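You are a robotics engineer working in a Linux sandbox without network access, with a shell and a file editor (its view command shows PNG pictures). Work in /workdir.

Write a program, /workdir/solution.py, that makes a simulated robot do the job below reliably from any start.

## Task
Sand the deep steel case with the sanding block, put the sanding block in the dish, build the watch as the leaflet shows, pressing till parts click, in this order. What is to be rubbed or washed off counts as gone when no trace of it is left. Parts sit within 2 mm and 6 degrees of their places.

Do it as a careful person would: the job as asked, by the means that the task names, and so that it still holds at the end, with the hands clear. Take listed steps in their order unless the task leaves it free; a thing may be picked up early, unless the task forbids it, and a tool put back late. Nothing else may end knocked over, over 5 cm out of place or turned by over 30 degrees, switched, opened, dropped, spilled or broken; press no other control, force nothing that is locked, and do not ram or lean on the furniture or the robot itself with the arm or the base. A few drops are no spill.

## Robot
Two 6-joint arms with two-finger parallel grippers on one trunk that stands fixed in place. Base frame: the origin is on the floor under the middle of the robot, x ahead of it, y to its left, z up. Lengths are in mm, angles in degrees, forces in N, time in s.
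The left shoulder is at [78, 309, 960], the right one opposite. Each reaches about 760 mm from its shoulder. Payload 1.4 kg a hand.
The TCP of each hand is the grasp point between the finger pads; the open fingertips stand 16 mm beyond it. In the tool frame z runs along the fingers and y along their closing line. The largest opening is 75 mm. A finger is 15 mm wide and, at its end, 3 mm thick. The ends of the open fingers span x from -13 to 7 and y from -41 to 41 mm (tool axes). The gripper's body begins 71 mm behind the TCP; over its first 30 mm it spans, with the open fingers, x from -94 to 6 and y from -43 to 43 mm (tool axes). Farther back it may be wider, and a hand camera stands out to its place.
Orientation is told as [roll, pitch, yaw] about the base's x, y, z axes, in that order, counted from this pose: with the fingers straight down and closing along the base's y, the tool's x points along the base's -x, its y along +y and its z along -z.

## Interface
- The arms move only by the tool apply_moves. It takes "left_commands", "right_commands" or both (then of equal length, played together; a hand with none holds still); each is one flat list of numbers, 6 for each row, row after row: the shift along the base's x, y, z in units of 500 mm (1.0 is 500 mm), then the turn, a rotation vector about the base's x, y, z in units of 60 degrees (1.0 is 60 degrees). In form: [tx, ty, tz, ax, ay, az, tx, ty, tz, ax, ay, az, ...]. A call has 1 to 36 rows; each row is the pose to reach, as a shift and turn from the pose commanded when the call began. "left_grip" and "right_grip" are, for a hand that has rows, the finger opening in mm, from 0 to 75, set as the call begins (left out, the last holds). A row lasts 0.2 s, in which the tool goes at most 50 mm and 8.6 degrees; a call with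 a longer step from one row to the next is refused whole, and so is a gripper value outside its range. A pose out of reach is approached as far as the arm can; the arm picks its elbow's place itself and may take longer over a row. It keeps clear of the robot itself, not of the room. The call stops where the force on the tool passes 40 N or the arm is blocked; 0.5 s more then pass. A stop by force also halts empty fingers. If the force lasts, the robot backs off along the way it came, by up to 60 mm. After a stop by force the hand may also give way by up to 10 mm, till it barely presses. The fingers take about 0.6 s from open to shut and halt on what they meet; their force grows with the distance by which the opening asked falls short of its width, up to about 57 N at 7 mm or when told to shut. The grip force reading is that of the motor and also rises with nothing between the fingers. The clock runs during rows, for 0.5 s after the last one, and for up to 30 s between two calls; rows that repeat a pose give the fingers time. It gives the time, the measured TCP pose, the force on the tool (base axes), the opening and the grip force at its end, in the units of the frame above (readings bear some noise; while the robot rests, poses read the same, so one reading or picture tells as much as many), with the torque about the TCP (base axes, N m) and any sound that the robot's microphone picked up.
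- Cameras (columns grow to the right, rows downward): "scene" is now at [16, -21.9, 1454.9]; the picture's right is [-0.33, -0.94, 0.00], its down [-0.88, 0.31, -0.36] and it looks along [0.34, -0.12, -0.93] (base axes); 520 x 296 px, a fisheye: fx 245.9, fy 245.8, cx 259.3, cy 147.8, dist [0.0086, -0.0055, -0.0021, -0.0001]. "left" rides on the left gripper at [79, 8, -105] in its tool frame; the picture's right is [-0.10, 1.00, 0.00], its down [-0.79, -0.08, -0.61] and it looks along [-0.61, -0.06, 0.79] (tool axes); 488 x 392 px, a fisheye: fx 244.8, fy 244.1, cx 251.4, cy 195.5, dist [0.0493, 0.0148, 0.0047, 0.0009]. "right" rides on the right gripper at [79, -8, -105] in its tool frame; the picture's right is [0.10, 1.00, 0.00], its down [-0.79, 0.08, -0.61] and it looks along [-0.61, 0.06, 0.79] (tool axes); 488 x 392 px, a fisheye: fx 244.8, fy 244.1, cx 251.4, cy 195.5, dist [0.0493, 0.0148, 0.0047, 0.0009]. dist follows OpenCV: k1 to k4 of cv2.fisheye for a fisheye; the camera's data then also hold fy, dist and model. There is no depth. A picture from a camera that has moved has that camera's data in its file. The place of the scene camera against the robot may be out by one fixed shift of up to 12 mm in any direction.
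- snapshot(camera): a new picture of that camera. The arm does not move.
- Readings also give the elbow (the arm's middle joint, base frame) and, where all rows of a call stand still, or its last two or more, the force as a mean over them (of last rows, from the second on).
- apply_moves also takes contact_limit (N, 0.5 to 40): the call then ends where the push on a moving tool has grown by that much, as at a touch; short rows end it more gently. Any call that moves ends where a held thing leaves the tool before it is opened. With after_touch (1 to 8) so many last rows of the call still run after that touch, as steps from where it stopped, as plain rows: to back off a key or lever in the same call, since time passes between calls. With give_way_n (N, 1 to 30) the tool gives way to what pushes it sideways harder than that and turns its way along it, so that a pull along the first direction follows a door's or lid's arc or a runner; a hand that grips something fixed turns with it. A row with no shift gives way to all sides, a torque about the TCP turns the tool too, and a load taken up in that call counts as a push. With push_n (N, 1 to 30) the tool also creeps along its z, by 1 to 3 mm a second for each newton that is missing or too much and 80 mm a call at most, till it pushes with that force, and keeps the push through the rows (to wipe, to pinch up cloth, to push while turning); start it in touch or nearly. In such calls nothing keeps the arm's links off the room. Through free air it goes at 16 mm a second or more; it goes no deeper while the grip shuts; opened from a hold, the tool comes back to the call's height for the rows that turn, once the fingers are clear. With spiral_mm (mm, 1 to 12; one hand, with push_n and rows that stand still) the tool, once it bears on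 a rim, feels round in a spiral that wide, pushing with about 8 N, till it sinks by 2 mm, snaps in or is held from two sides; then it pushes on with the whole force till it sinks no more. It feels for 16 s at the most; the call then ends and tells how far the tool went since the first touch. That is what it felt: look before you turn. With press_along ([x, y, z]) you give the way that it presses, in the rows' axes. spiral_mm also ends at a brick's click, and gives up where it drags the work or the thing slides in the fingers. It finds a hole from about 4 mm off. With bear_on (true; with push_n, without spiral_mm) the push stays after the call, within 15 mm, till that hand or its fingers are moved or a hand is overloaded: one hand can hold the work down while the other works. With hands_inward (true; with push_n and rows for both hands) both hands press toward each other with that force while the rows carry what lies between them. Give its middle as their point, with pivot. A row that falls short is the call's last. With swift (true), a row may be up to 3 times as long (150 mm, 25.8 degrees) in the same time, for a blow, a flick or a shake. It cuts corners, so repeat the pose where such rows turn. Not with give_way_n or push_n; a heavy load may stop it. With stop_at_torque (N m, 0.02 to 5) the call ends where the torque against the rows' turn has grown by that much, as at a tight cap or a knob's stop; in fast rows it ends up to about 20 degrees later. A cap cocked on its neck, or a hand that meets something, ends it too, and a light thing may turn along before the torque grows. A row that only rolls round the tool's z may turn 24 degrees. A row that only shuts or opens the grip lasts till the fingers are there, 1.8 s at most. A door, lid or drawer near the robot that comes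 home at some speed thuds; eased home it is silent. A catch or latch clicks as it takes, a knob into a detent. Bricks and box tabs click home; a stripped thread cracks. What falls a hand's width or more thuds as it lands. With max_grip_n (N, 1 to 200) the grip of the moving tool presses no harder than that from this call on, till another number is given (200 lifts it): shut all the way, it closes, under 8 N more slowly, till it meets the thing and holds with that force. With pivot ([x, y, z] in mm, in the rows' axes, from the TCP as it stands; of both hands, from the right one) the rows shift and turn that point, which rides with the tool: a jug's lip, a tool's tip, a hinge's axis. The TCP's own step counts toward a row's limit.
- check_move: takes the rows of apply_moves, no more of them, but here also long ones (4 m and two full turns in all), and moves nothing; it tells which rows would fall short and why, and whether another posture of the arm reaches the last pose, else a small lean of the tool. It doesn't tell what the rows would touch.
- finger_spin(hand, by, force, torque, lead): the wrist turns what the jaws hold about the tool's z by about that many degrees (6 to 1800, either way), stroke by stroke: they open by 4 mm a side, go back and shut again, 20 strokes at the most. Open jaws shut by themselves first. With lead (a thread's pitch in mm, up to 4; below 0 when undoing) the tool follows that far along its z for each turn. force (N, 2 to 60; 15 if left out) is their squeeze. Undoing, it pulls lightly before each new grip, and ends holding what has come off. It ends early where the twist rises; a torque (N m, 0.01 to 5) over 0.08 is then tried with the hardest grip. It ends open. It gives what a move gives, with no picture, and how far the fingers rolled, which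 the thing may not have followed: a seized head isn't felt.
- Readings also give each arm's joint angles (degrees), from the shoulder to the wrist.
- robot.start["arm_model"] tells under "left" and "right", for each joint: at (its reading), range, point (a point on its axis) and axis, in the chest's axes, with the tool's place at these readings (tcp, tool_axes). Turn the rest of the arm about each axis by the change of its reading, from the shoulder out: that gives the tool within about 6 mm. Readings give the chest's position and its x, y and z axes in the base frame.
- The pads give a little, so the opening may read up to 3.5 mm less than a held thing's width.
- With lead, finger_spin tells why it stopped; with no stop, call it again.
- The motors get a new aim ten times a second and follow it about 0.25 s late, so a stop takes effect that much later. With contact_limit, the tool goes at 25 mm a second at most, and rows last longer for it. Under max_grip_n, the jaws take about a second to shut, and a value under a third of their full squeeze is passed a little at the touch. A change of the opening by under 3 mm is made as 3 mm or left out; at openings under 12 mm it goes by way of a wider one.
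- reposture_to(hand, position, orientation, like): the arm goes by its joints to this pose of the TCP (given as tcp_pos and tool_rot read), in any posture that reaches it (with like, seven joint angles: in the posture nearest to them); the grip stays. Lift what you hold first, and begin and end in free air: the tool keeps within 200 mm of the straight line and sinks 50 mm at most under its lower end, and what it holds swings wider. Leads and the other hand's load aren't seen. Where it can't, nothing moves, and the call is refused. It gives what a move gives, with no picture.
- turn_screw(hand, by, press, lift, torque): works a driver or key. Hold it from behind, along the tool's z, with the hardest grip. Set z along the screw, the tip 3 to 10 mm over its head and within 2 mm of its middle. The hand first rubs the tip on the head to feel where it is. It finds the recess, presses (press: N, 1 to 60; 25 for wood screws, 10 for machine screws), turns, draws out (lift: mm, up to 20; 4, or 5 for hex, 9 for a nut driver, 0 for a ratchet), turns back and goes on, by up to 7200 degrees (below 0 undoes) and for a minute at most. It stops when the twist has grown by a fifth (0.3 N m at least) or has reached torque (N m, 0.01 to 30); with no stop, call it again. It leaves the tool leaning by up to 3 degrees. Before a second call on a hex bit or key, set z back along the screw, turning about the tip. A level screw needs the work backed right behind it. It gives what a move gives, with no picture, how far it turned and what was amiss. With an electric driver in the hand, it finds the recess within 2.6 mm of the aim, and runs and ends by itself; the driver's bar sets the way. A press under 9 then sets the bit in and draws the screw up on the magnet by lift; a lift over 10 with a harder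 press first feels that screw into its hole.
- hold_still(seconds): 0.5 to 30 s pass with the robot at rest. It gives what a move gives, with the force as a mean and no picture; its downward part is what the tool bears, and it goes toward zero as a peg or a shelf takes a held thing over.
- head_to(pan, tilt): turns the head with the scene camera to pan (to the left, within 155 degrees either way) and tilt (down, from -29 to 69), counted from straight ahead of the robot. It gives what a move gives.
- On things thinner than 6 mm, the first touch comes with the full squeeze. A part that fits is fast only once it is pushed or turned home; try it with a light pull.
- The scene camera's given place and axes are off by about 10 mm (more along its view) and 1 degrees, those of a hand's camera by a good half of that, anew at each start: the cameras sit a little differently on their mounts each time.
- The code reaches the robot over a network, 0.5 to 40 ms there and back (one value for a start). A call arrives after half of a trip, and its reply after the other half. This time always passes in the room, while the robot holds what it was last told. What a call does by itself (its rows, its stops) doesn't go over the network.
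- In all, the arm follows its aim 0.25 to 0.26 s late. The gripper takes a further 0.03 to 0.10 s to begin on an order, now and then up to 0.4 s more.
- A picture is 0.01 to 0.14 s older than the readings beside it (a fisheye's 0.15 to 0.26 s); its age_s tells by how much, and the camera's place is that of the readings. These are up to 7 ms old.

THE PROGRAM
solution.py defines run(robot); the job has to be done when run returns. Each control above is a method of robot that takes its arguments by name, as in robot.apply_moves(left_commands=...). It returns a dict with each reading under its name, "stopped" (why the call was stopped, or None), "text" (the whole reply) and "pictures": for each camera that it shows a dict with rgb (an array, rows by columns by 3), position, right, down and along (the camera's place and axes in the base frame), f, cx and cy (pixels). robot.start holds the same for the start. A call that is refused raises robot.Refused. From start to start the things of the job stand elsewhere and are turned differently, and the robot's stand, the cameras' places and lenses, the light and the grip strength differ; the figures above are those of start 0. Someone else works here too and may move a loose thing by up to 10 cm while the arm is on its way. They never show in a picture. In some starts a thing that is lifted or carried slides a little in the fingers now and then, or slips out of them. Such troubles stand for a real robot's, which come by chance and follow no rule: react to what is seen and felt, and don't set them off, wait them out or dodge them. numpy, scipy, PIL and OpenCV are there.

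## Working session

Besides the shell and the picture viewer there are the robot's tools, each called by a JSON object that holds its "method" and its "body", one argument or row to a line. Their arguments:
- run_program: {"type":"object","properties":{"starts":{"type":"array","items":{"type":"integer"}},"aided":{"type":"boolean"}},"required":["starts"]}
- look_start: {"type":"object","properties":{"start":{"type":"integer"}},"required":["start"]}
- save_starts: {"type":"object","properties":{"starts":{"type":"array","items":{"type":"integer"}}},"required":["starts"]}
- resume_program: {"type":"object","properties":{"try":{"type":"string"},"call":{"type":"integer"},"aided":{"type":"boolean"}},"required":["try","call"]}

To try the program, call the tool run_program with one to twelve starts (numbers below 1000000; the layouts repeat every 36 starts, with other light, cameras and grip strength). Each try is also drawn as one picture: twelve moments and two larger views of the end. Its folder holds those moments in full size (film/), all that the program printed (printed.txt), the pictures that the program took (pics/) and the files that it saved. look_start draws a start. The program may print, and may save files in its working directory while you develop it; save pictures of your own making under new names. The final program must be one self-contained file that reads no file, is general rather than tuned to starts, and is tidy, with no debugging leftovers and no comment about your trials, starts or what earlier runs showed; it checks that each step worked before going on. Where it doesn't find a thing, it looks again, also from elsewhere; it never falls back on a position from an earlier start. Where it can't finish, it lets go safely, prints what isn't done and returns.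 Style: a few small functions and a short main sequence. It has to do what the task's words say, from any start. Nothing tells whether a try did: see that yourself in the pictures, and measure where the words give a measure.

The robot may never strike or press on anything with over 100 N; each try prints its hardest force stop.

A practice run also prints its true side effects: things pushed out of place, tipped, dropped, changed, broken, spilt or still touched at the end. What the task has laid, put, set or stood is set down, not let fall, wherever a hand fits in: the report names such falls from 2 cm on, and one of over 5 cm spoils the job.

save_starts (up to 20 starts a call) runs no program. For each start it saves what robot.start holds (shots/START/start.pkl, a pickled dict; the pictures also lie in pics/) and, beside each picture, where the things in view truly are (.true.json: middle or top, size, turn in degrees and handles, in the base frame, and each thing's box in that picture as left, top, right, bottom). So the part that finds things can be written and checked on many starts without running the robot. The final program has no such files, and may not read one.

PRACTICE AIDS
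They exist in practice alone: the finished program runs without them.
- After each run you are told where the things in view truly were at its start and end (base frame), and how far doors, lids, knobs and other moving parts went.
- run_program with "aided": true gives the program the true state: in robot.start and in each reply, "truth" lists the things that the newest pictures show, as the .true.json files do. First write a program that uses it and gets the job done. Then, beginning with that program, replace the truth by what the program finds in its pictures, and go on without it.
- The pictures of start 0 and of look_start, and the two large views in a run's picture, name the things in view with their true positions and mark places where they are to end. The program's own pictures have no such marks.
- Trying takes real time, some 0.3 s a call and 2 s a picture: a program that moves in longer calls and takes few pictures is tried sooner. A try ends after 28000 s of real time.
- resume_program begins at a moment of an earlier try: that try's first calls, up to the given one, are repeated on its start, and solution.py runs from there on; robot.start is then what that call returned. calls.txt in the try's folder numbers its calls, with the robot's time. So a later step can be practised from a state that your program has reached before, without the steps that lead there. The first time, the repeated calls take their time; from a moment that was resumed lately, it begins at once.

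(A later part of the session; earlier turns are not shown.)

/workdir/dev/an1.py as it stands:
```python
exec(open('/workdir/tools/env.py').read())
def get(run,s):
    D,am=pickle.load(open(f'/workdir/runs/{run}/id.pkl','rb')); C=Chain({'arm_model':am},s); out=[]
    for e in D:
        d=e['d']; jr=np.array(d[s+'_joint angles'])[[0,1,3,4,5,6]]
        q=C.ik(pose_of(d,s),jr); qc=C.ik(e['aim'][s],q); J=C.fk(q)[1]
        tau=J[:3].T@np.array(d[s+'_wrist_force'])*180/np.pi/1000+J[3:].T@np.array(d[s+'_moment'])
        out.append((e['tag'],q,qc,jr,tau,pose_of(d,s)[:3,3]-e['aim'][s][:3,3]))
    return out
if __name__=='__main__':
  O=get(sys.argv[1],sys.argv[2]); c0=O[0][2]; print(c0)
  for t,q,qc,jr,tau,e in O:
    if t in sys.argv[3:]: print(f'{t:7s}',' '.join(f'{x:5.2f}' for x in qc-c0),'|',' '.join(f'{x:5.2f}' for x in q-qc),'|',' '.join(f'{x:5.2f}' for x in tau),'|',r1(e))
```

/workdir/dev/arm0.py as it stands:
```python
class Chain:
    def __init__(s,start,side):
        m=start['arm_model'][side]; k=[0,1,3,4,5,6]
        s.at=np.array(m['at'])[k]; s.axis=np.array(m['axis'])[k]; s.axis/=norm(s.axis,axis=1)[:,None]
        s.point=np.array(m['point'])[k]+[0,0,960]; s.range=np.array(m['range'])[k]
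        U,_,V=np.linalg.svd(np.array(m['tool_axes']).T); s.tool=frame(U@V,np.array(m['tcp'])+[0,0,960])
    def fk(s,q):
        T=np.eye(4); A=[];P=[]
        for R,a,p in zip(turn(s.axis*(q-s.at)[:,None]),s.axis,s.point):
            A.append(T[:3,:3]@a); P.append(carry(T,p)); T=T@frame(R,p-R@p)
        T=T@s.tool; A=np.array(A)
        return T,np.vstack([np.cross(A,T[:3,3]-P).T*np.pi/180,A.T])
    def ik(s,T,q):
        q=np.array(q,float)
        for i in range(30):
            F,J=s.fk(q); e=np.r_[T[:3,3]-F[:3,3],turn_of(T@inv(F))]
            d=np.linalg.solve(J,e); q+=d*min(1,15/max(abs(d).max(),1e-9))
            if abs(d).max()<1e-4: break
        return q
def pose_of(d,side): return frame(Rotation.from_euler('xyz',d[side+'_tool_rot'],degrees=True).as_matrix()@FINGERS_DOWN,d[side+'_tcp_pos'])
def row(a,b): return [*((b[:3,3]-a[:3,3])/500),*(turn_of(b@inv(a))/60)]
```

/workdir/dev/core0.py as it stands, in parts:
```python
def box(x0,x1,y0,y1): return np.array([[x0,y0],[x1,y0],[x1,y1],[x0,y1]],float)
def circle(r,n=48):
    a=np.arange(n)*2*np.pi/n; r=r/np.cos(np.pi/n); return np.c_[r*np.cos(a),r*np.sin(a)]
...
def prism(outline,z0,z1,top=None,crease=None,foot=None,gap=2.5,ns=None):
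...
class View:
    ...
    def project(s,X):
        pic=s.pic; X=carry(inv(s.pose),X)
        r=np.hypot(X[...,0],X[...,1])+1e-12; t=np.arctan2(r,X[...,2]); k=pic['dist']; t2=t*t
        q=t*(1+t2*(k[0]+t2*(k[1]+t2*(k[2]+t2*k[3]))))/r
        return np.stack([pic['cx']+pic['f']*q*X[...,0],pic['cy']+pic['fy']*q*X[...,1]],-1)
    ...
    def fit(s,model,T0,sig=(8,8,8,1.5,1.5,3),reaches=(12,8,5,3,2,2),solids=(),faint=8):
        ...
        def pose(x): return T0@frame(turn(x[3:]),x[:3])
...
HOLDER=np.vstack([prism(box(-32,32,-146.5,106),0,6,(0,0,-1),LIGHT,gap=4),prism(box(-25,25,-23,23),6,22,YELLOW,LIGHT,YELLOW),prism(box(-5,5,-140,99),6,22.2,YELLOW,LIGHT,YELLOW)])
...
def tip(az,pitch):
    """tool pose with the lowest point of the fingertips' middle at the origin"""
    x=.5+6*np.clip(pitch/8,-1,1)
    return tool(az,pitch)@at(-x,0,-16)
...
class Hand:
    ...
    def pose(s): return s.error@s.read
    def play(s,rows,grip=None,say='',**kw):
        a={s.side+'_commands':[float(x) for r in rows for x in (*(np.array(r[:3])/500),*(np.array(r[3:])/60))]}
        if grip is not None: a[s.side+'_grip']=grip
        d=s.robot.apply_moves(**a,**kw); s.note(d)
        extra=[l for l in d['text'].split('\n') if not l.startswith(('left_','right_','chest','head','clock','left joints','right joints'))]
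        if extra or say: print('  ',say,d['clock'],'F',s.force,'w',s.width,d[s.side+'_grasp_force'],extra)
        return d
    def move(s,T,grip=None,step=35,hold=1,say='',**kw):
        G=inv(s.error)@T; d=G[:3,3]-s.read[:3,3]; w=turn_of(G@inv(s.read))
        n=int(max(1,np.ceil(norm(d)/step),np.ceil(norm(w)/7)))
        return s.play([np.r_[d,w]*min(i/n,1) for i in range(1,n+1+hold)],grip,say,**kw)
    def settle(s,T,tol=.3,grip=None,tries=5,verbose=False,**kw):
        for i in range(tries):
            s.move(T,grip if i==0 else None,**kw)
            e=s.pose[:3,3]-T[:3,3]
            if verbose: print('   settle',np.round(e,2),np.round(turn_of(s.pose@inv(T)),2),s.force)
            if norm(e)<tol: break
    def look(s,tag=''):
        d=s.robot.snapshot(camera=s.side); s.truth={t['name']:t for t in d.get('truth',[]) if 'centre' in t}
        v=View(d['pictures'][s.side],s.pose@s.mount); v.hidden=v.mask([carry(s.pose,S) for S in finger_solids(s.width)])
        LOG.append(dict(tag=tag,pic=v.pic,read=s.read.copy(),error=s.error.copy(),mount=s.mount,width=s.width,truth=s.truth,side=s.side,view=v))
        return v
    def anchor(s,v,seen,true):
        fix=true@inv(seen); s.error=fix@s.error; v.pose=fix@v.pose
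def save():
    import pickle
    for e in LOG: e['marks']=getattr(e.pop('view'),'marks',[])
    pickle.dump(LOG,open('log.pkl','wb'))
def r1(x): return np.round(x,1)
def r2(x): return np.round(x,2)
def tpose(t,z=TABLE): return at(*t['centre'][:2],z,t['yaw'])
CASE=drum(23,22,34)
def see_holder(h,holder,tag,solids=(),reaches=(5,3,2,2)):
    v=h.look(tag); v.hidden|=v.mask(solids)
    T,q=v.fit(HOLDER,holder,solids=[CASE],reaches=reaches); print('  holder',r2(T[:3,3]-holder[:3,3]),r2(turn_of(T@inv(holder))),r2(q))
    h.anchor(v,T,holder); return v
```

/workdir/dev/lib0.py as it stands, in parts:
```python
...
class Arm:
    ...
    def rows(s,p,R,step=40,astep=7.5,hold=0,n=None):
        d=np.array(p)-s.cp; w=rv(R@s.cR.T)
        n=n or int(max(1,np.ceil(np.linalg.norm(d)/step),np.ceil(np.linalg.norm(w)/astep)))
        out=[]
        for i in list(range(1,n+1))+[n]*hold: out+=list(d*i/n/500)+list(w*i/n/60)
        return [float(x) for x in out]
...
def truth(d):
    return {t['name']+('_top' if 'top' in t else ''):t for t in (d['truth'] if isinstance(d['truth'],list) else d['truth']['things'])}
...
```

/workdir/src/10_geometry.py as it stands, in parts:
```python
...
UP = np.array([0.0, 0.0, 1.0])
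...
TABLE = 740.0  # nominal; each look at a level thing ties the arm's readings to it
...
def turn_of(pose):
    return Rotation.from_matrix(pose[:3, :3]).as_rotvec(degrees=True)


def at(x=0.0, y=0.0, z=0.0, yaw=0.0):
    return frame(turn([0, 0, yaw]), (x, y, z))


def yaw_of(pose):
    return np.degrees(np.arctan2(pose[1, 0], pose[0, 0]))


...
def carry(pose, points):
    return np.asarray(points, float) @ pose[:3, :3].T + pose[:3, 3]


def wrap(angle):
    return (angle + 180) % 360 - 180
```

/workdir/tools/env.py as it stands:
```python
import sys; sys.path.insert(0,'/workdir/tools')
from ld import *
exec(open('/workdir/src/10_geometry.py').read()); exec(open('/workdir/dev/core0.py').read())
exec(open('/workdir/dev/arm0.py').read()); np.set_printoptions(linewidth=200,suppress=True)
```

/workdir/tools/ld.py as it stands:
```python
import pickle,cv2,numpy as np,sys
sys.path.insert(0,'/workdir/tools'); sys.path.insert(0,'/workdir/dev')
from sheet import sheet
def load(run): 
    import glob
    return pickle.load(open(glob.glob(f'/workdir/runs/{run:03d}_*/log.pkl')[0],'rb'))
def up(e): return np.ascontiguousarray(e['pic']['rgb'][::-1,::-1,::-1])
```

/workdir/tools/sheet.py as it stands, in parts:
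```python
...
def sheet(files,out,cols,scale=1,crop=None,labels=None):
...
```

```bash
cd /workdir; grep -v "^down" runs/010_start24/printed.txt | head -40; python3 dev/an1.py 010_start24 left press
```

```text
go 2.9 [404.6, 158.6, 860.3] [-0.1, -10.4, -19.4] [-1.0, -0.2, 0.1] [0.04, 0.05, 0.05] None ["left joints allow a turn about the tool's z of: [120.0, -120.0]"]
go 4.5 [403.5, 158.7, 779.3] [-0.1, -10.3, -19.4] [-0.3, -0.6, 0.9] [0.0, 0.05, 0.03] None ["left joints allow a turn about the tool's z of: [120.0, -120.0]"]
(0, 0, -2) [-3.2  1.4 -3.9] [0.3 0.7 0. ]
press 15.9 [404.5, 159.4, 756.4] [-0.1, -10.2, -19.8] [0.0, -0.8, 1.6] [0.04, 0.05, 0.01] None ["left joints allow a turn about the tool's z of: [120.0, -120.0]"]
(0, 0, -5) [-8.2  3.4 -9.7] [0.7 1.7 0. ]
press 18.0 [404.1, 159.0, 756.0] [-0.1, -10.3, -19.9] [-0.6, -0.6, 5.2] [0.01, 0.08, 0.03] None ["left joints allow a turn about the tool's z of: [120.0, -120.0]"]
(0, 0, -10) [-16.6   6.9 -19.1] [1.4 3.3 0. ]
press 20.1 [404.0, 159.3, 755.3] [-0.1, -10.2, -19.8] [0.0, -0.2, 10.3] [0.04, 0.02, 0.0] None ["left joints allow a turn about the tool's z of: [120.0, -120.0]"]
(3, 0, -10) [  9.2   2.5 -14.1] [ 0.5 -2.2  0.2]
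press 22.2 [405.1, 160.0, 755.6] [0.1, -10.4, -19.8] [-3.1, 0.0, 10.3] [0.01, 0.07, 0.04] None ["left joints allow a turn about the tool's z of: [120.0, -120.0]"]
(-3, 0, -10) [-42.4  11.6 -21.7] [ 2.4  8.8 -0.1]
press 24.4 [401.3, 158.4, 755.4] [-0.4, -9.8, -20.1] [3.5, -0.5, 8.6] [-0.03, -0.02, -0.02] None ["left joints allow a turn about the tool's z of: [120.0, -120.0]"]
(0, 3, -10) [-21.4  23.4 -20.2] [5.  4.3 0.3]
press 26.5 [404.3, 160.8, 755.3] [0.2, -10.1, -19.8] [2.1, -1.8, 9.7] [-0.04, 0.08, 0.0] None ["left joints allow a turn about the tool's z of: [120.0, -120.0]"]
(0, -3, -10) [-12.3  -9.6 -17. ] [-2.2  2.4 -0.4]
press 28.6 [403.1, 156.6, 755.6] [-0.5, -10.2, -19.9] [-1.4, 3.6, 9.6] [0.02, 0.05, -0.05] None ["left joints allow a turn about the tool's z of: [120.0, -120.0]"]
(0, 0, -10) [-16.6   6.9 -19.1] [1.4 3.3 0. ]
press 30.7 [404.1, 159.4, 755.6] [-0.2, -10.1, -19.8] [0.5, -1.1, 9.7] [0.05, 0.05, 0.0] None ["left joints allow a turn about the tool's z of: [120.0, -120.0]"]
(0, 0, -15) [-25.3  10.6 -28.1] [2.1 5.  0. ]
press 32.8 [403.7, 159.8, 754.9] [-0.1, -10.1, -19.8] [0.0, -0.3, 13.8] [0.07, 0.04, 0.03] None ["left joints allow a turn about the tool's z of: [120.0, -120.0]"]
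(0, 0, -20) [-34.3  14.3 -36.7] [2.8 6.6 0. ]
press 35.0 [403.4, 159.8, 754.4] [-0.2, -10.1, -19.8] [1.1, -0.2, 18.4] [0.07, 0.05, -0.03] None ["left joints allow a turn about the tool's z of: [120.0, -120.0]"]
(0, 0, -25) [-43.4  18.1 -45. ] [3.5 8.3 0. ]
press 37.1 [403.0, 159.6, 753.6] [-0.1, -10.0, -19.9] [1.1, -0.3, 23.5] [0.01, 0.03, 0.03] None ["left joints allow a turn about the tool's z of: [120.0, -120.0]"]
(0, 0, -10) [-16.6   6.9 -19.1] [1.4 3.3 0. ]
press 39.2 [403.6, 158.8, 755.4] [-0.2, -10.3, -19.9] [0.4, 0.4, 10.0] [-0.03, 0.02, 0.0] None ["left joints allow a turn about the tool's z of: [120.0, -120.0]"]
(0, 0, -2) [-3.2  1.4 -3.9] [0.3 0.7 0. ]
press 41.3 [404.2, 158.3, 756.2] [-0.2, -10.3, -19.9] [0.2, 0.6, 2.0] [-0.04, 0.01, -0.02] None ["left joints allow a turn about the tool's z of: [120.0, -120.0]"]
go 43.4 [402.9, 158.9, 854.5] [-0.2, -9.3, -19.8] [0.5, 0.2, -1.6] [0.01, 0.0, 0.02] None ["left joints allow a turn about the tool's z of: [120.0, -120.0]"]
go 46.3 [514.9, 199.8, 857.8] [0.3, -29.7, -10.6] [-4.9, 0.3, -0.3] [-0.01, 0.07, 0.01] None ["left joints allow a turn about the tool's z of: [120.0, -120.0]"]
go 47.9 [517.9, 199.4, 779.6] [0.2, -30.1, -10.5] [-0.4, -0.8, 1.7] [0.04, 0.1, -0.02] None ["left joints allow a turn about the tool's z of: [120.0, -120.0]"]
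(0, 0, -2) [-8.8  1.9 -8.2] [ 0.4  2.  -0. ]
press 59.3 [518.4, 199.8, 756.7] [0.1, -30.3, -10.4] [1.3, 0.2, 4.0] [0.04, 0.01, -0.01] None ["left joints allow a turn about the tool's z of: [120.0, -120.0]"]
(0, 0, -5) [-22.4   4.8 -19.9] [ 1.   4.9 -0. ]
press 61.4 [518.1, 200.1, 756.1] [0.1, -30.3, -10.4] [0.5, -0.8, 5.3] [0.0, -0.04, 0.01] None ["left joints allow a turn about the tool's z of: [120.0, -120.0]"]
(0, 0, -10) [-45.7   9.8 -37.7] [ 2.1  9.9 -0. ]
press 63.5 [517.4, 200.3, 755.1] [0.1, -29.9, -10.4] [-0.6, 0.4, 9.1] [0.0, -0.07, 0.01] None ["left joints allow a turn about the tool's z of: [120.0, -120.0]"]
(3, 0, -10) [-20.    7.9 -27. ] [1.5 4.4 0.3]
press 65.6 [518.5, 200.9, 755.6] [0.2, -30.1, -10.3] [-2.7, -0.1, 9.3] [-0.03, 0.04, -0.01] None ["left joints allow a turn about the tool's z of: [120.0, -120.0]"]
(-3, 0, -10) [-71.9  12.  -46. ] [ 2.6 15.3 -0.4]
[22.26430518 26.80574971 98.96292307 44.25140137 90.38874224  2.23993142]
press   -0.14 11.98  8.23 -19.79 -0.07  0.05 | -0.05 -0.53 -0.33  0.24 -0.02 -0.05 |  0.27 -0.56 -0.36 -0.01 -0.10  0.04 | [ 3.1 -1.   4.3]
press   -0.14 12.73  8.63 -19.86 -0.05  0.05 |  0.03 -1.32 -0.52  0.05 -0.04 -0.06 |  0.26 -1.68 -0.77  0.16 -0.15  0.07 | [ 7.7 -3.4  9.7]
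press   -0.14 13.98  9.29 -19.97 -0.02  0.05 | -0.01 -2.44 -1.23  0.16 -0.06 -0.00 |  0.07 -3.60 -1.93  0.02 -0.01  0.00 | [16.  -6.6 18.4]
press   -0.45 13.54  8.44 -24.13  1.16 -0.25 |  0.22 -2.05 -0.37  4.17 -1.05  0.22 |  0.39 -2.97 -0.69  0.77 -0.21  0.09 | [-8.7 -1.5 13.7]
press    0.16 14.42 10.14 -15.81 -1.21  0.34 | -0.16 -2.97 -1.93 -3.66  0.78 -0.44 | -0.30 -3.74 -3.04 -0.85  0.11 -0.05 | [ 39.1 -12.2  21.1]
press   -0.88 14.16  9.64 -18.28  2.88 -0.77 |  0.63 -2.58 -1.63 -1.39 -2.68  0.72 |  0.33 -3.89 -2.84 -0.57 -0.21  0.05 | [ 21.1 -21.6  19.5]
press    0.59 13.80  8.95 -21.66 -2.92  0.86 | -0.49 -2.28 -0.93  1.91  2.47 -0.67 | -0.98 -2.78 -0.66  0.71  0.44 -0.17 | [10.8  7.2 16.6]
press   -0.14 13.98  9.29 -19.97 -0.02  0.05 | -0.07 -2.40 -1.38  0.38 -0.18 -0.07 |  0.31 -3.53 -2.12 -0.14 -0.12  0.03 | [16.1 -6.5 18.7]
press   -0.14 15.23  9.96 -20.08  0.01  0.04 | -0.06 -3.63 -1.87  0.29 -0.10 -0.05 |  0.07 -4.81 -2.57  0.05 -0.00  0.03 | [24.4 -9.8 27. ]
press   -0.14 16.48 10.62 -20.19  0.03  0.04 | -0.09 -4.86 -2.42  0.27 -0.24 -0.08 | -0.06 -6.61 -3.82 -0.17  0.06 -0.04 | [ 33.1 -13.5  35.1]
press   -0.14 17.72 11.28 -20.30  0.06  0.04 |  0.01 -5.97 -3.11  0.36 -0.17 -0.08 | -0.08 -8.44 -4.81 -0.21  0.01  0.03 | [ 41.8 -17.5  42.6]
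press   -0.14 13.98  9.29 -19.97 -0.02  0.05 |  0.04 -2.55 -1.04 -0.01 -0.17 -0.05 | -0.19 -3.55 -1.96 -0.04  0.04 -0.01 | [15.6 -7.1 18.5]
press   -0.14 11.98  8.23 -19.79 -0.07  0.05 |  0.08 -0.55 -0.24  0.06 -0.11 -0.02 | -0.21 -0.70 -0.37  0.00  0.06 -0.04 | [ 2.8 -2.1  4.1]
press   -9.73 16.40  4.35 -38.92  0.86 -0.39 |  0.04 -0.74 -0.14 -1.24 -0.05  0.03 | -0.21 -2.03 -1.55 -0.60  0.11 -0.05 | [ 8.3 -2.4  8.1]
press   -9.73 17.37  4.94 -37.46  0.82 -0.38 |  0.01 -1.68 -0.60 -2.86 -0.03  0.00 |  0.31 -2.55 -1.74 -0.63 -0.09  0.04 | [21.6 -5.  19.2]
press   -9.73 18.99  5.92 -35.02  0.76 -0.38 |  0.00 -3.10 -1.84 -4.84  0.01 -0.00 | -0.13 -4.01 -2.25 -0.66  0.08 -0.01 | [44.2 -9.8 36. ]
press   -9.95 18.53  5.05 -39.16  1.42 -0.53 |  0.16 -2.64 -1.03 -0.83 -0.52  0.18 |  0.32 -3.61 -1.44 -0.13 -0.13  0.03 | [19.6 -7.3 25.8]
press   -9.52 19.46  6.79 -30.88  0.10 -0.22 | -0.05 -3.60 -2.61 -8.55  0.64 -0.18 | -0.12 -4.69 -3.26 -1.21  0.10 -0.02 | [ 67.8 -12.9  43.5]
press   -10.72 19.10  6.11 -34.10  3.82 -1.23 |  0.83 -3.22 -1.99 -5.68 -2.73  0.72 |  1.71 -4.41 -2.71 -0.86 -0.62  0.17 | [ 46.5 -25.1  37.5]
press   -8.74 18.89  5.72 -35.94 -2.30  0.48 | -0.81 -3.06 -1.53 -4.09  2.52 -0.79 | -1.32 -4.58 -2.71 -0.84  0.57 -0.18 | [41.9  4.8 33.9]
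press   -9.73 18.99  5.92 -35.02  0.76 -0.38 | -0.01 -3.14 -1.72 -5.02 -0.09 -0.02 | -0.01 -3.51 -2.00 -0.57 -0.04  0.03 | [ 44.2 -10.   36. ]
press   -9.73 20.61  6.90 -32.58  0.70 -0.37 |  0.06 -4.67 -2.72 -7.02  0.19  0.05 |  0.30 -6.07 -3.60 -1.08 -0.14  0.06 | [ 66.5 -14.8  50.5]
press   -9.73 22.23  7.88 -30.14  0.64 -0.37 |  0.05 -6.04 -4.00 -8.91  0.23  0.04 | -0.12 -8.44 -5.20 -1.62  0.08  0.01 | [ 90.3 -19.8  62.8]
press   -9.73 23.85  8.86 -27.70  0.58 -0.37 | -0.00 -7.52 -4.72 -11.15  0.20 -0.08 | -0.15 -10.39 -6.48 -2.06  0.10 -0.01 | [112.5 -24.3  71.8]
press   -9.73 18.99  5.92 -35.02  0.76 -0.38 |  0.17 -3.09 -1.93 -4.65  0.14  0.06 | -0.57 -4.13 -2.26 -0.59  0.24 -0.09 | [ 43.8 -10.8  36.1]
press   -9.73 16.40  4.35 -38.92  0.86 -0.39 | -0.02 -0.69 -0.36 -0.76 -0.04  0.07 |  0.13 -0.84  0.14  0.29 -0.01  0.01 | [ 7.9 -1.8  8.1]
```

```bash
cd /workdir
cat > dev/rust.py <<'E'
exec(open('/workdir/tools/env.py').read())
ims=[]
for run in sys.argv[1:]:
  for e in load(int(run)):
    if e['tag']!='rust': continue
    v=View(e['pic'],e['error']@e['read']@e['mount']); t=e['truth']['deep steel case']
    h=at(*t['centre'][:2],740); T,q=v.fit(HOLDER,h,solids=[CASE],reaches=(12,8,5,3,2,2))
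    g=np.mgrid[30:-30:-.2,30:-30:-.2].transpose(1,2,0); P=carry(T,np.dstack([g,np.full(g.shape[:2],24.)]))
    uv=v.project(P).astype(np.float32); im=cv2.remap(v.rgb,uv[...,0],uv[...,1],cv2.INTER_CUBIC)
    b=cv2.GaussianBlur(im,(0,0),4); m=norm(g,axis=2)<15; x=b[m]; c=(x[:,0]-x[:,2])/(x[:,0]+x[:,2])
    print(run,r2(q),r1(x.mean(0)),np.round(np.percentile(c,[5,50,80,95,99]),3))
    ims.append(np.clip(im[...,::-1]*1.3,0,255).astype(np.uint8))
sheet(ims,'v/a.png',6,1)
E
python3 dev/rust.py 8
cat > dev/core1.py <<'E'
STIFF=np.array([80,80,80,10,10,10.])
class Hand(Hand):
    def __init__(s,robot,side):
        s.chain=Chain(robot.start,side); s.preload=np.zeros(6); super().__init__(robot,side)
    def note(s,d):
        super().note(d); s.q=s.chain.ik(s.read,np.array(d[s.side+'_joint angles'])[[0,1,3,4,5,6]])
    def bend(s,q,F,point):
        T,J=s.chain.fk(q); F=np.array(F,float)
        return np.degrees((np.radians(1)**-1*J[:3].T@F/1000+J[3:].T@np.cross(T[:3,:3]@point/1000,F))/STIFF)
    def joints(s,T): return s.chain.ik(inv(s.error)@T,s.q)
    def through(s,base,qs,**kw):
        B=s.chain.fk(base)[0]; rows=[]
        for q in qs:
            T=s.chain.fk(q)[0]; rows.append(np.r_[T[:3,3]-B[:3,3],turn_of(T@inv(B))])
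        return s.play(rows,**kw)
    def fine(s,T,tol=.45,tries=4,verbose=False):
        sc=np.array([.6,.6,.6,1.5,1.5,2]); g=1
        for i in range(tries):
            d=(s.joints(T)-s.q)*g
            s.through(s.q,[s.q+d+sc*(1-k/15)*(1,1,-1,-1)[k%4] for k in range(16)]); g=.7
            e=s.pose[:3,3]-T[:3,3]
            if verbose: print('   fine',r2(e))
            if norm(e)<tol: break
E
cat > dev/e9.py <<'E'
BLOCK=prism(box(-22,22,-12.5,12.5),0,22,(0,0,-1),None,(0,0,-1))
def run(robot):
    try: go(robot)
    finally: save()
def go(robot):
    L=Hand(robot,'left'); T={t['name']:t for t in robot.start['truth'] if 'centre' in t}
    R=Hand(robot,'right'); R.move(at(300,-350,960)@tip(0,0))
    holder=at(*T['deep steel case']['centre'][:2],TABLE)
    L.move(holder@at(0,0,150)@tip(-20,10))
    L.move(holder@at(10,0,75)@tip(-20,10))
    see_holder(L,holder,'h0',reaches=(24,16,10,6,3,2,2))
    blk=tpose(T['sanding block']); az=wrap(2*(yaw_of(blk)+20))/2-20
    L.move(at(0,0,30)@L.pose)
    L.settle(at(*blk[:2,3],TABLE+45)@tip(az,10),grip=50,tries=2)
    v=L.look('blk'); B,q=v.fit(BLOCK,blk,sig=(6,6,3,.5,.5,3)); print(r2(B[:3,3]-blk[:3,3]),q); L.anchor(v,B,blk)
    L.settle(at(*blk[:2,3],TABLE+5)@tip(az,10),tol=.6,tries=3)
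    L.move(L.pose,grip=0,hold=5,say='grip')
    held=inv(L.pose)@blk
    L.move(at(0,0,60)@L.pose)
    A=holder@at(0,0,33.5,yaw_of(blk)-az-20)
    L.settle(at(0,0,12)@A@inv(held),tol=1,tries=2)
    sol=lambda:[carry(L.pose@held,[[x,y,z] for x in (-23,23) for y in (-13,13) for z in (0,22)])]
    see_holder(L,holder,'hb',solids=sol(),reaches=(8,5,3,2,2)); print(L.truth['sanding block'],r1((L.pose@held@at(0,0,11))[:3,3]))
    def rust():
        L.move(at(0,0,15)@A@inv(held)); L.settle(at(38,-14,35)@A@inv(held),tries=2); L.look('rust'); print(L.truth['sanding block']['tilt'],L.truth['deep steel case'])
    def off(): return (inv(A)@L.pose@held)[:3,3]
    def series(N,axis,amp,c,n):
        d=np.eye(3)[axis]; o=np.eye(3)[1-axis]*c
        L.move(A@at(*o[:2],12)@inv(held)); L.settle(A@at(*o[:2],3)@inv(held),tol=1,tries=2)
        cmd=L.q.copy(); lead=.7*N; path=0; last=off(); ends=[]
        def q_at(x,f):
            q=L.joints(A@at(*(o+x*d))@inv(held)); return q+L.bend(q,A[:3,:3]@(f*d-N*UP),held[:3,3])
        q=q_at(0,0); L.through(cmd,[cmd+(q-cmd)*k/3 for k in (1,2,3)]); cmd=q; sg=1
        for i in range(n):
            q=q_at(sg*amp,sg*lead); L.through(cmd,[cmd+(q-cmd)*k/4 for k in (1,2,3,4)]); cmd=q
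            x=off(); path+=norm((x-last)[:2]); last=x; ends.append(x[axis]); lead+=.04*(amp-sg*x[axis]); lead=min(lead,1.6*N+1); sg=-sg
        print('series',N,axis,amp,c,'path',r1(path),'lead',r2(lead),r1(ends[:6]),r1(ends[-4:]),r1(x),L.force)
        q=L.joints(at(0,0,0)@L.pose); L.through(cmd,[cmd+(q-cmd)*k/3 for k in (1,2,3)]); L.move(at(0,0,12)@L.pose)
        rust()
    rust()
    for a in ((3,0,8,0),(8,0,8,0),(3,0,14,0),(3,1,10,0),(3,0,8,12),(3,0,8,-12),(8,0,8,12),(8,1,10,0)): series(*a,30)
E
cat src/10_geometry.py dev/core0.py dev/arm0.py dev/core1.py dev/e9.py > solution.py; sed -i "s/'left joints','right joints'/'left joints','right joints'/" solution.py
```

```text
8 0.74 [152.5 139.1 138.9] [-0.     0.033  0.082  0.166  0.288]
8 0.74 [155.8 145.7 151.8] [-0.013  0.004  0.029  0.076  0.11 ]
8 0.74 [157.5 149.  157.7] [-0.028 -0.007  0.016  0.046  0.055]
8 0.17 [79.4 73.7 77.6] [-0.031  0.013  0.034  0.072  0.095]
8 0.31 [105.7  99.1 107.5] [-0.049 -0.002  0.015  0.029  0.049]
```

{"method": "run_program", "body": {
  "starts": [24],
  "aided": true
}}

```text
start 24: the program ran to its end; ended at 412 s after 337 calls; force stops 0; side effects: ww block is still touched; picture: runs/011_start24/film.png
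truly, at the start (base frame, mm): sanding block middle [349.0, 115.0, 751.0], turned -127.0 degrees; deep steel case middle [472.0, 100.0, 768.0], turned -90.0 degrees; dish top [480.0, -125.0, 744.0], turned -90.0 degrees; movement ring middle [416.0, 302.0, 759.0], turned -120.0 degrees; dial movement middle [381.0, 241.0, 760.0], turned 170.0 degrees; domed watch glass middle [367.0, 330.0, 759.0], turned -120.0 degrees; fluted bezel middle [332.0, 269.0, 760.0], turned -120.0 degrees; buckle strap middle [321.0, -181.0, 742.0], turned 14.0 degrees; tail strap middle [347.0, -25.0, 759.0], turned -92.0 degrees; strap rest middle [325.0, -25.0, 748.0], turned -92.0 degrees; watch parts board middle [374.0, 285.0, 749.0], turned -120.0 degrees; dish middle [480.0, -125.0, 747.0], turned -90.0 degrees; watch leaflet middle [655.0, 77.0, 873.0], turned -94.0 degrees; red tin middle [390.0, -345.0, 752.0], turned -80.0 degrees
truly, at the end (base frame, mm): sanding block middle [508.0, 85.0, 816.0], turned 160.0 degrees; deep steel case middle [472.0, 101.0, 768.0], turned -90.0 degrees; dish top [480.0, -125.0, 744.0], turned -90.0 degrees; movement ring middle [416.0, 302.0, 759.0], turned -120.0 degrees; dial movement middle [381.0, 241.0, 760.0], turned 170.0 degrees; domed watch glass middle [367.0, 330.0, 759.0], turned -120.0 degrees; fluted bezel middle [332.0, 269.0, 760.0], turned -120.0 degrees; buckle strap middle [321.0, -181.0, 742.0], turned 14.0 degrees; tail strap middle [347.0, -25.0, 759.0], turned -92.0 degrees; watch leaflet middle [655.0, 77.0, 873.0], turned -94.0 degrees; dish middle [480.0, -125.0, 747.0], turned -90.0 degrees; strap rest middle [325.0, -25.0, 748.0], turned -92.0 degrees; red tin middle [390.0, -345.0, 752.0], turned -80.0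 degrees; watch parts board middle [374.0, 285.0, 749.0], turned -120.0 degrees; parcel box left front ear middle [369.0, -442.0, 741.0], turned to -0.0 degrees (shut 90.0, open 0.0); parcel box left side middle [461.0, -442.0, 741.0], turned to 0.0 degrees (shut 90.0, open 0.0)
truly, parts that move: parcel box left front ear turns from 90 (shut) to 0 (open) degrees: -0 at the start, -0 to -0 on the way, -0 at the end; parcel box left side turns from 90 (shut) to 0 (open) degrees: 0 at the start, 0 to 0 on the way, 0 at the end; parcel box inner wall turns from 90 (shut) to 0 (open) degrees: 0 at the start, 0 to 0 on the way, 0 at the end; parcel box wall top turns from 90 (shut) to 0 (open) degrees: -0 at the start, -0 to -0 on the way, -0 at the end
, 96.0, 795.0], 'size': [44.0, 25.0, 22.0], 'yaw': 160.0, 'tilt': 1, 'foot_top_z': [783.0, 807.0]} [470.4  96.9 797.4]
1 {'name': 'deep steel case', 'centre': [472.0, 100.0, 768.0], 'size': [59.0, 49.0, 12.0], 'yaw': -90.0, 'tilt': 0, 'foot_top_z': [762.0, 773.0]}
series 3 0 8 0 path 525.5 lead 0.94 [ 10.5 -18.5  -2.5 -20.1  -2.9 -19.3] [  4.4 -14.7   6.5 -12.6] [-12.6  -0.6   1.7] [-5.   1.7  2.4]
1 {'name': 'deep steel case', 'centre': [473.0, 100.0, 768.0], 'size': [59.0, 49.0, 12.0], 'yaw': -90.0, 'tilt': 0, 'foot_top_z': [762.0, 773.0]}
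series 8 0 8 0 path 493.3 lead 5.55 [22.6  7.5 23.8  7.3 22.7  7.4] [20.9  6.6 23.6  6.4] [ 6.4 -1.6  0. ] [-0.1  0.6  9.4]
3 {'name': 'deep steel case', 'centre': [473.0, 100.0, 768.0], 'size': [59.0, 49.0, 12.0], 'yaw': -85.0, 'tilt': 0, 'foot_top_z': [762.0, 773.0]}
series 3 0 14 0 path 716.8 lead 4.72 [20.2  7.7 22.   7.2 27.   7.3] [32.9  6.5 34.7  6.2] [ 6.2 -1.1  0.9] [-0.2  1.6  3.7]
4 {'name': 'deep steel case', 'centre': [472.0, 100.0, 768.0], 'size': [59.0, 49.0, 12.0], 'yaw': -83.0, 'tilt': 0, 'foot_top_z': [762.0, 773.0]}
series 3 1 10 0 path 634.8 lead 1.24 [ 14.2  -9.4  16.2 -10.7  12.9 -12.2] [ 11.4 -11.2  11.6  -9. ] [-5.8 -9.   1.4] [-3.7 -0.3  4.4]
4 {'name': 'deep steel case', 'centre': [472.0, 102.0, 768.0], 'size': [59.0, 49.0, 12.0], 'yaw': -82.0, 'tilt': 0, 'foot_top_z': [762.0, 773.0]}
series 3 0 8 12 path 521.2 lead 1.03 [  6.9 -20.    6.6 -17.9   4.4 -14.2] [  3.  -12.6   1.7 -13.1] [-13.1  14.5   1. ] [-3.9  2.5  1.5]
4 {'name': 'deep steel case', 'centre': [473.0, 100.0, 768.0], 'size': [59.0, 49.0, 12.0], 'yaw': -90.0, 'tilt': 0, 'foot_top_z': [762.0, 773.0]}
series 3 0 8 -12 path 527.2 lead 0.92 [ 10.5 -19.2   5.8 -16.1   5.5 -15.9] [  2.8 -11.9   4.4 -12.2] [-12.2 -14.5   1.6] [-2.7  0.7  0.8]
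4 {'name': 'deep steel case', 'centre': [473.0, 100.0, 768.0], 'size': [59.0, 49.0, 12.0], 'yaw': -96.0, 'tilt': 0, 'foot_top_z': [762.0, 773.0]}
series 8 0 8 12 path 625.2 lead 2.42 [ 10.  -34.7   6.4 -28.3   6.7 -22.6] [  3.1 -13.1  -0.7 -14.2] [-14.2  11.4  -0.2] [-8.4  3.5  6.6]
4 {'name': 'deep steel case', 'centre': [473.0, 100.0, 768.0], 'size': [59.0, 49.0, 12.0], 'yaw': -92.0, 'tilt': 0, 'foot_top_z': [762.0, 773.0]}
series 8 1 10 0 path 741.0 lead 2.61 [ 28.7 -22.6  19.9 -16.   13.1 -14.6] [10.9 -8.7 11.8 -8.2] [-7.5 -8.2  0.4] [ 3.9 -6.6  6.8]
4 {'name': 'deep steel case', 'centre': [472.0, 101.0, 768.0], 'size': [59.0, 49.0, 12.0], 'yaw': -90.0, 'tilt': 0, 'foot_top_z': [762.0, 773.0]}
```

```bash
cd /workdir; python3 dev/rust.py 11
```

```text
11 0.73 [130.1 118.1 117.9] [0.001 0.035 0.086 0.172 0.299]
11 0.75 [121.7 110.7 111. ] [-0.002  0.026  0.084  0.188  0.298]
11 0.74 [124.8 114.9 117.9] [-0.004  0.022  0.052  0.093  0.137]
11 0.73 [138.1 128.6 133.5] [-0.007  0.014  0.036  0.057  0.076]
11 0.74 [127.  118.2 123.1] [-0.008  0.012  0.032  0.054  0.073]
11 0.75 [135.  126.  131.3] [-0.012  0.009  0.034  0.054  0.07 ]
11 0.73 [130.3 121.9 127.9] [-0.026  0.006  0.034  0.055  0.067]
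11 0.73 [153.3 144.2 151.8] [-0.027  0.005  0.023  0.035  0.048]
11 0.74 [134.  126.  132.9] [-0.028  0.004  0.024  0.036  0.045]
```

View /workdir/v/a.png

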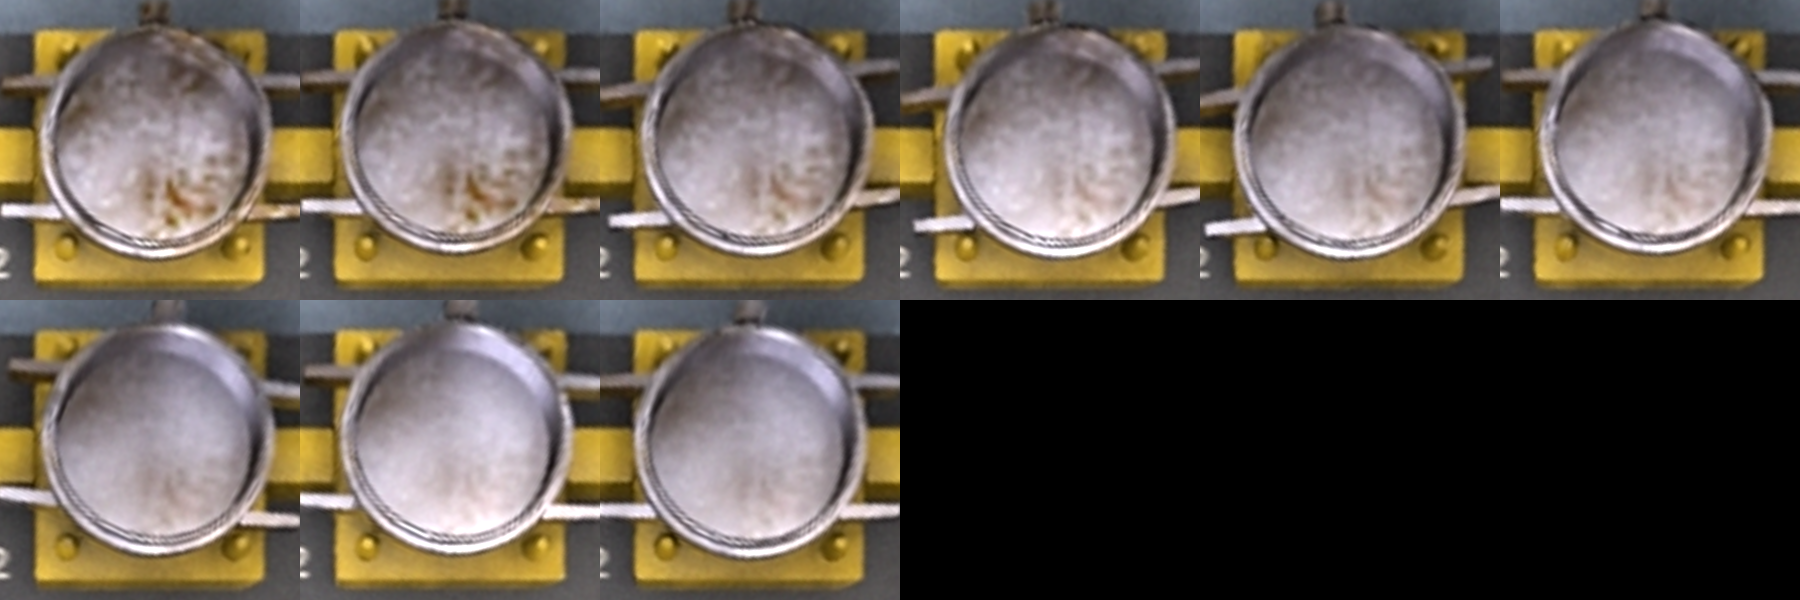

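```bash
cd /workdir; cat > dev/rust.py <<'E'
exec(open('/workdir/tools/env.py').read())
CASEM=np.vstack([prism(circle(22),24,30,(-.4,-.4,1),None,(-.4,-.4,1))])
ims=[]; ref=None
for run in sys.argv[1:]:
  for e in load(int(run)):
    if e['tag']!='rust': continue
    v=View(e['pic'],e['error']@e['read']@e['mount']); t=e['truth']['deep steel case']
    h=at(*t['centre'][:2],740); T,q=v.fit(HOLDER,h,solids=[CASE],reaches=(12,8,5,3,2,2))
    T,q2=v.fit(CASEM,T@at(0,0,0,t['yaw']+90),sig=(2,2,.01,.01,.01,.01),reaches=(4,3,2,2))
    g=np.mgrid[32:-32:-.2,32:-32:-.2].transpose(1,2,0); P=carry(T,np.dstack([g,np.full(g.shape[:2],24.)]))
    uv=v.project(P).astype(np.float32); im=cv2.remap(v.rgb,uv[...,0],uv[...,1],cv2.INTER_CUBIC)
    b=cv2.GaussianBlur(im,(0,0),3); c=(b[...,0]-b[...,2])/(b[...,0]+b[...,2]); r=norm(g,axis=2); m=(r<17).astype(np.float32)
    hp=c-cv2.GaussianBlur(c*m,(0,0),15)/(cv2.GaussianBlur(m,(0,0),15)+1e-6)
    if ref is None: ref=hp
    a=np.degrees(np.arctan2(g[...,1],g[...,0])); out=[]
    for k in range(0,360,45):
        s=(abs(wrap(a-k))<25)&(r<16.5)&(r>6); out.append((hp[s]*ref[s]).sum()/(ref[s]**2).sum())
    print(run,r2(q),r2(q2),r2(out))
    ims.append(np.vstack([np.clip(im[...,::-1]*170/np.median(im[r<15]),0,255).astype(np.uint8),np.clip(128+np.dstack([c]*3)*900,0,255).astype(np.uint8)]))
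sheet(ims,'v/a.png',min(len(ims),7),1)
E
python3 dev/rust.py 11
```

```text
11 0.73 0.65 [1. 1. 1. 1. 1. 1. 1. 1.]
11 0.75 0.73 [0.56 0.55 0.66 0.92 0.91 0.98 0.88 0.51]
11 0.74 0.6 [0.5  0.49 0.55 0.58 0.36 0.37 0.62 0.49]
11 0.73 0.71 [0.46 0.48 0.53 0.37 0.16 0.17 0.42 0.44]
11 0.74 0.69 [0.22 0.44 0.49 0.35 0.16 0.17 0.37 0.18]
11 0.75 0.65 [0.08 0.42 0.44 0.41 0.15 0.14 0.34 0.04]
11 0.73 0.62 [-0.07  0.4   0.38  0.37  0.13  0.11  0.28 -0.05]
11 0.73 0.67 [-0.07  0.36  0.32  0.29  0.08  0.06  0.21 -0.01]
11 0.74 0.67 [-0.03  0.35  0.4   0.35  0.08  0.06  0.2  -0.03]
```

View /workdir/v/a.png

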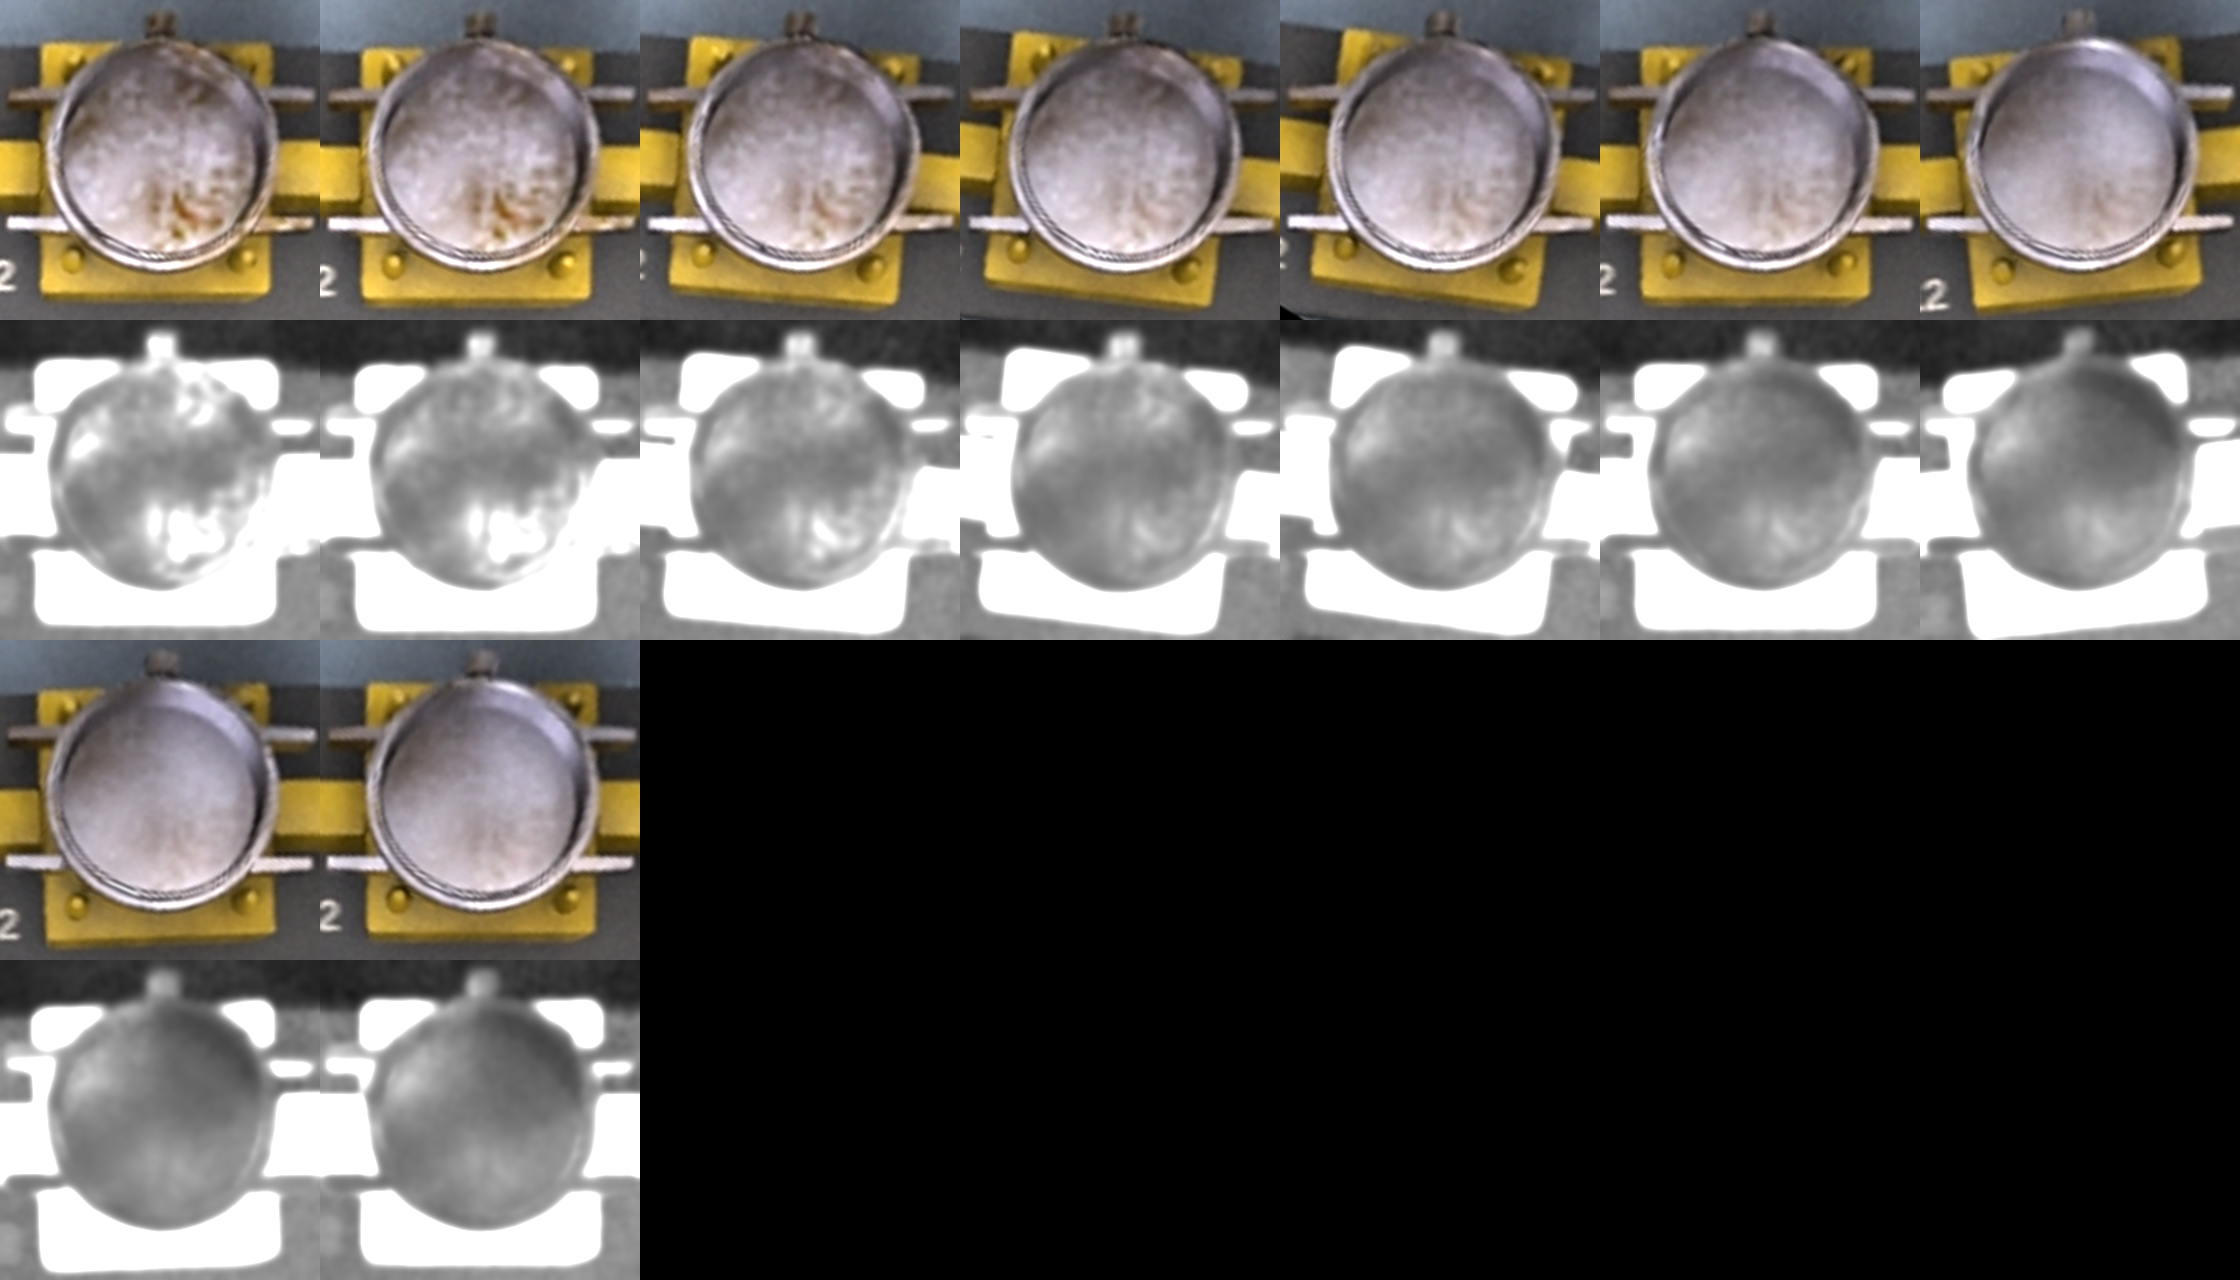

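{"method": "save_starts", "body": {
  "starts": [60,96,132]
}}

```text
shots/60: start.pkl, pics/000_scene.true.json, pics/000_right.true.json, pics/000_left.true.json
shots/96: start.pkl, pics/000_scene.true.json, pics/000_right.true.json, pics/000_left.true.json
shots/132: start.pkl, pics/000_scene.true.json, pics/000_right.true.json, pics/000_left.true.json
```

```bash
cd /workdir; python3 - <<'E'
import pickle
for k in (24,60,96,132):
    s=pickle.load(open(f'shots/{k}/start.pkl','rb')); print(k,s['pictures']['left']['f'],s['left_tcp_pos'],s['head pan, tilt'])
E
cat shots/60/pics/000_scene.true.json | head -c 700
```

```text
24 244.8 [337.8, 203.6, 975.0] [7.2, 68.8]
60 244.8 [335.6, 208.8, 975.3] [26.5, 47.5]
96 244.8 [281.3, 180.5, 1009.1] [24.6, 58.2]
132 244.8 [320.8, 229.3, 975.8] [12.6, 68.8]
{"time_s": 0.0, "things": [{"name": "sanding block", "centre": [349.0, 115.0, 751.0], "size": [44.0, 25.0, 22.0], "yaw": -127.0, "tilt": 0, "foot_top_z": [740.0, 762.0], "box": [277, 233, 290, 250]}, {"name": "deep steel case", "centre": [472.0, 100.0, 768.0], "size": [59.0, 49.0, 12.0], "yaw": -90.0, "tilt": 0, "foot_top_z": [762.0, 773.0], "box": [293, 203, 312, 217]}, {"name": "dish", "top": [480.0, -125.0, 744.0], "size": [84.0, 74.0], "yaw": -90.0}, {"name": "movement ring", "centre": [416.0, 302.0, 759.0], "size": [37.0, 37.0, 4.0], "yaw": -120.0, "tilt": 0, "foot_top_z": [757.0, 762.0]}, {"name": "dial movement", "centre": [381.0, 241.0, 760.0], "size": [37.0, 37.0, 7.0], "yaw": 170.0
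```

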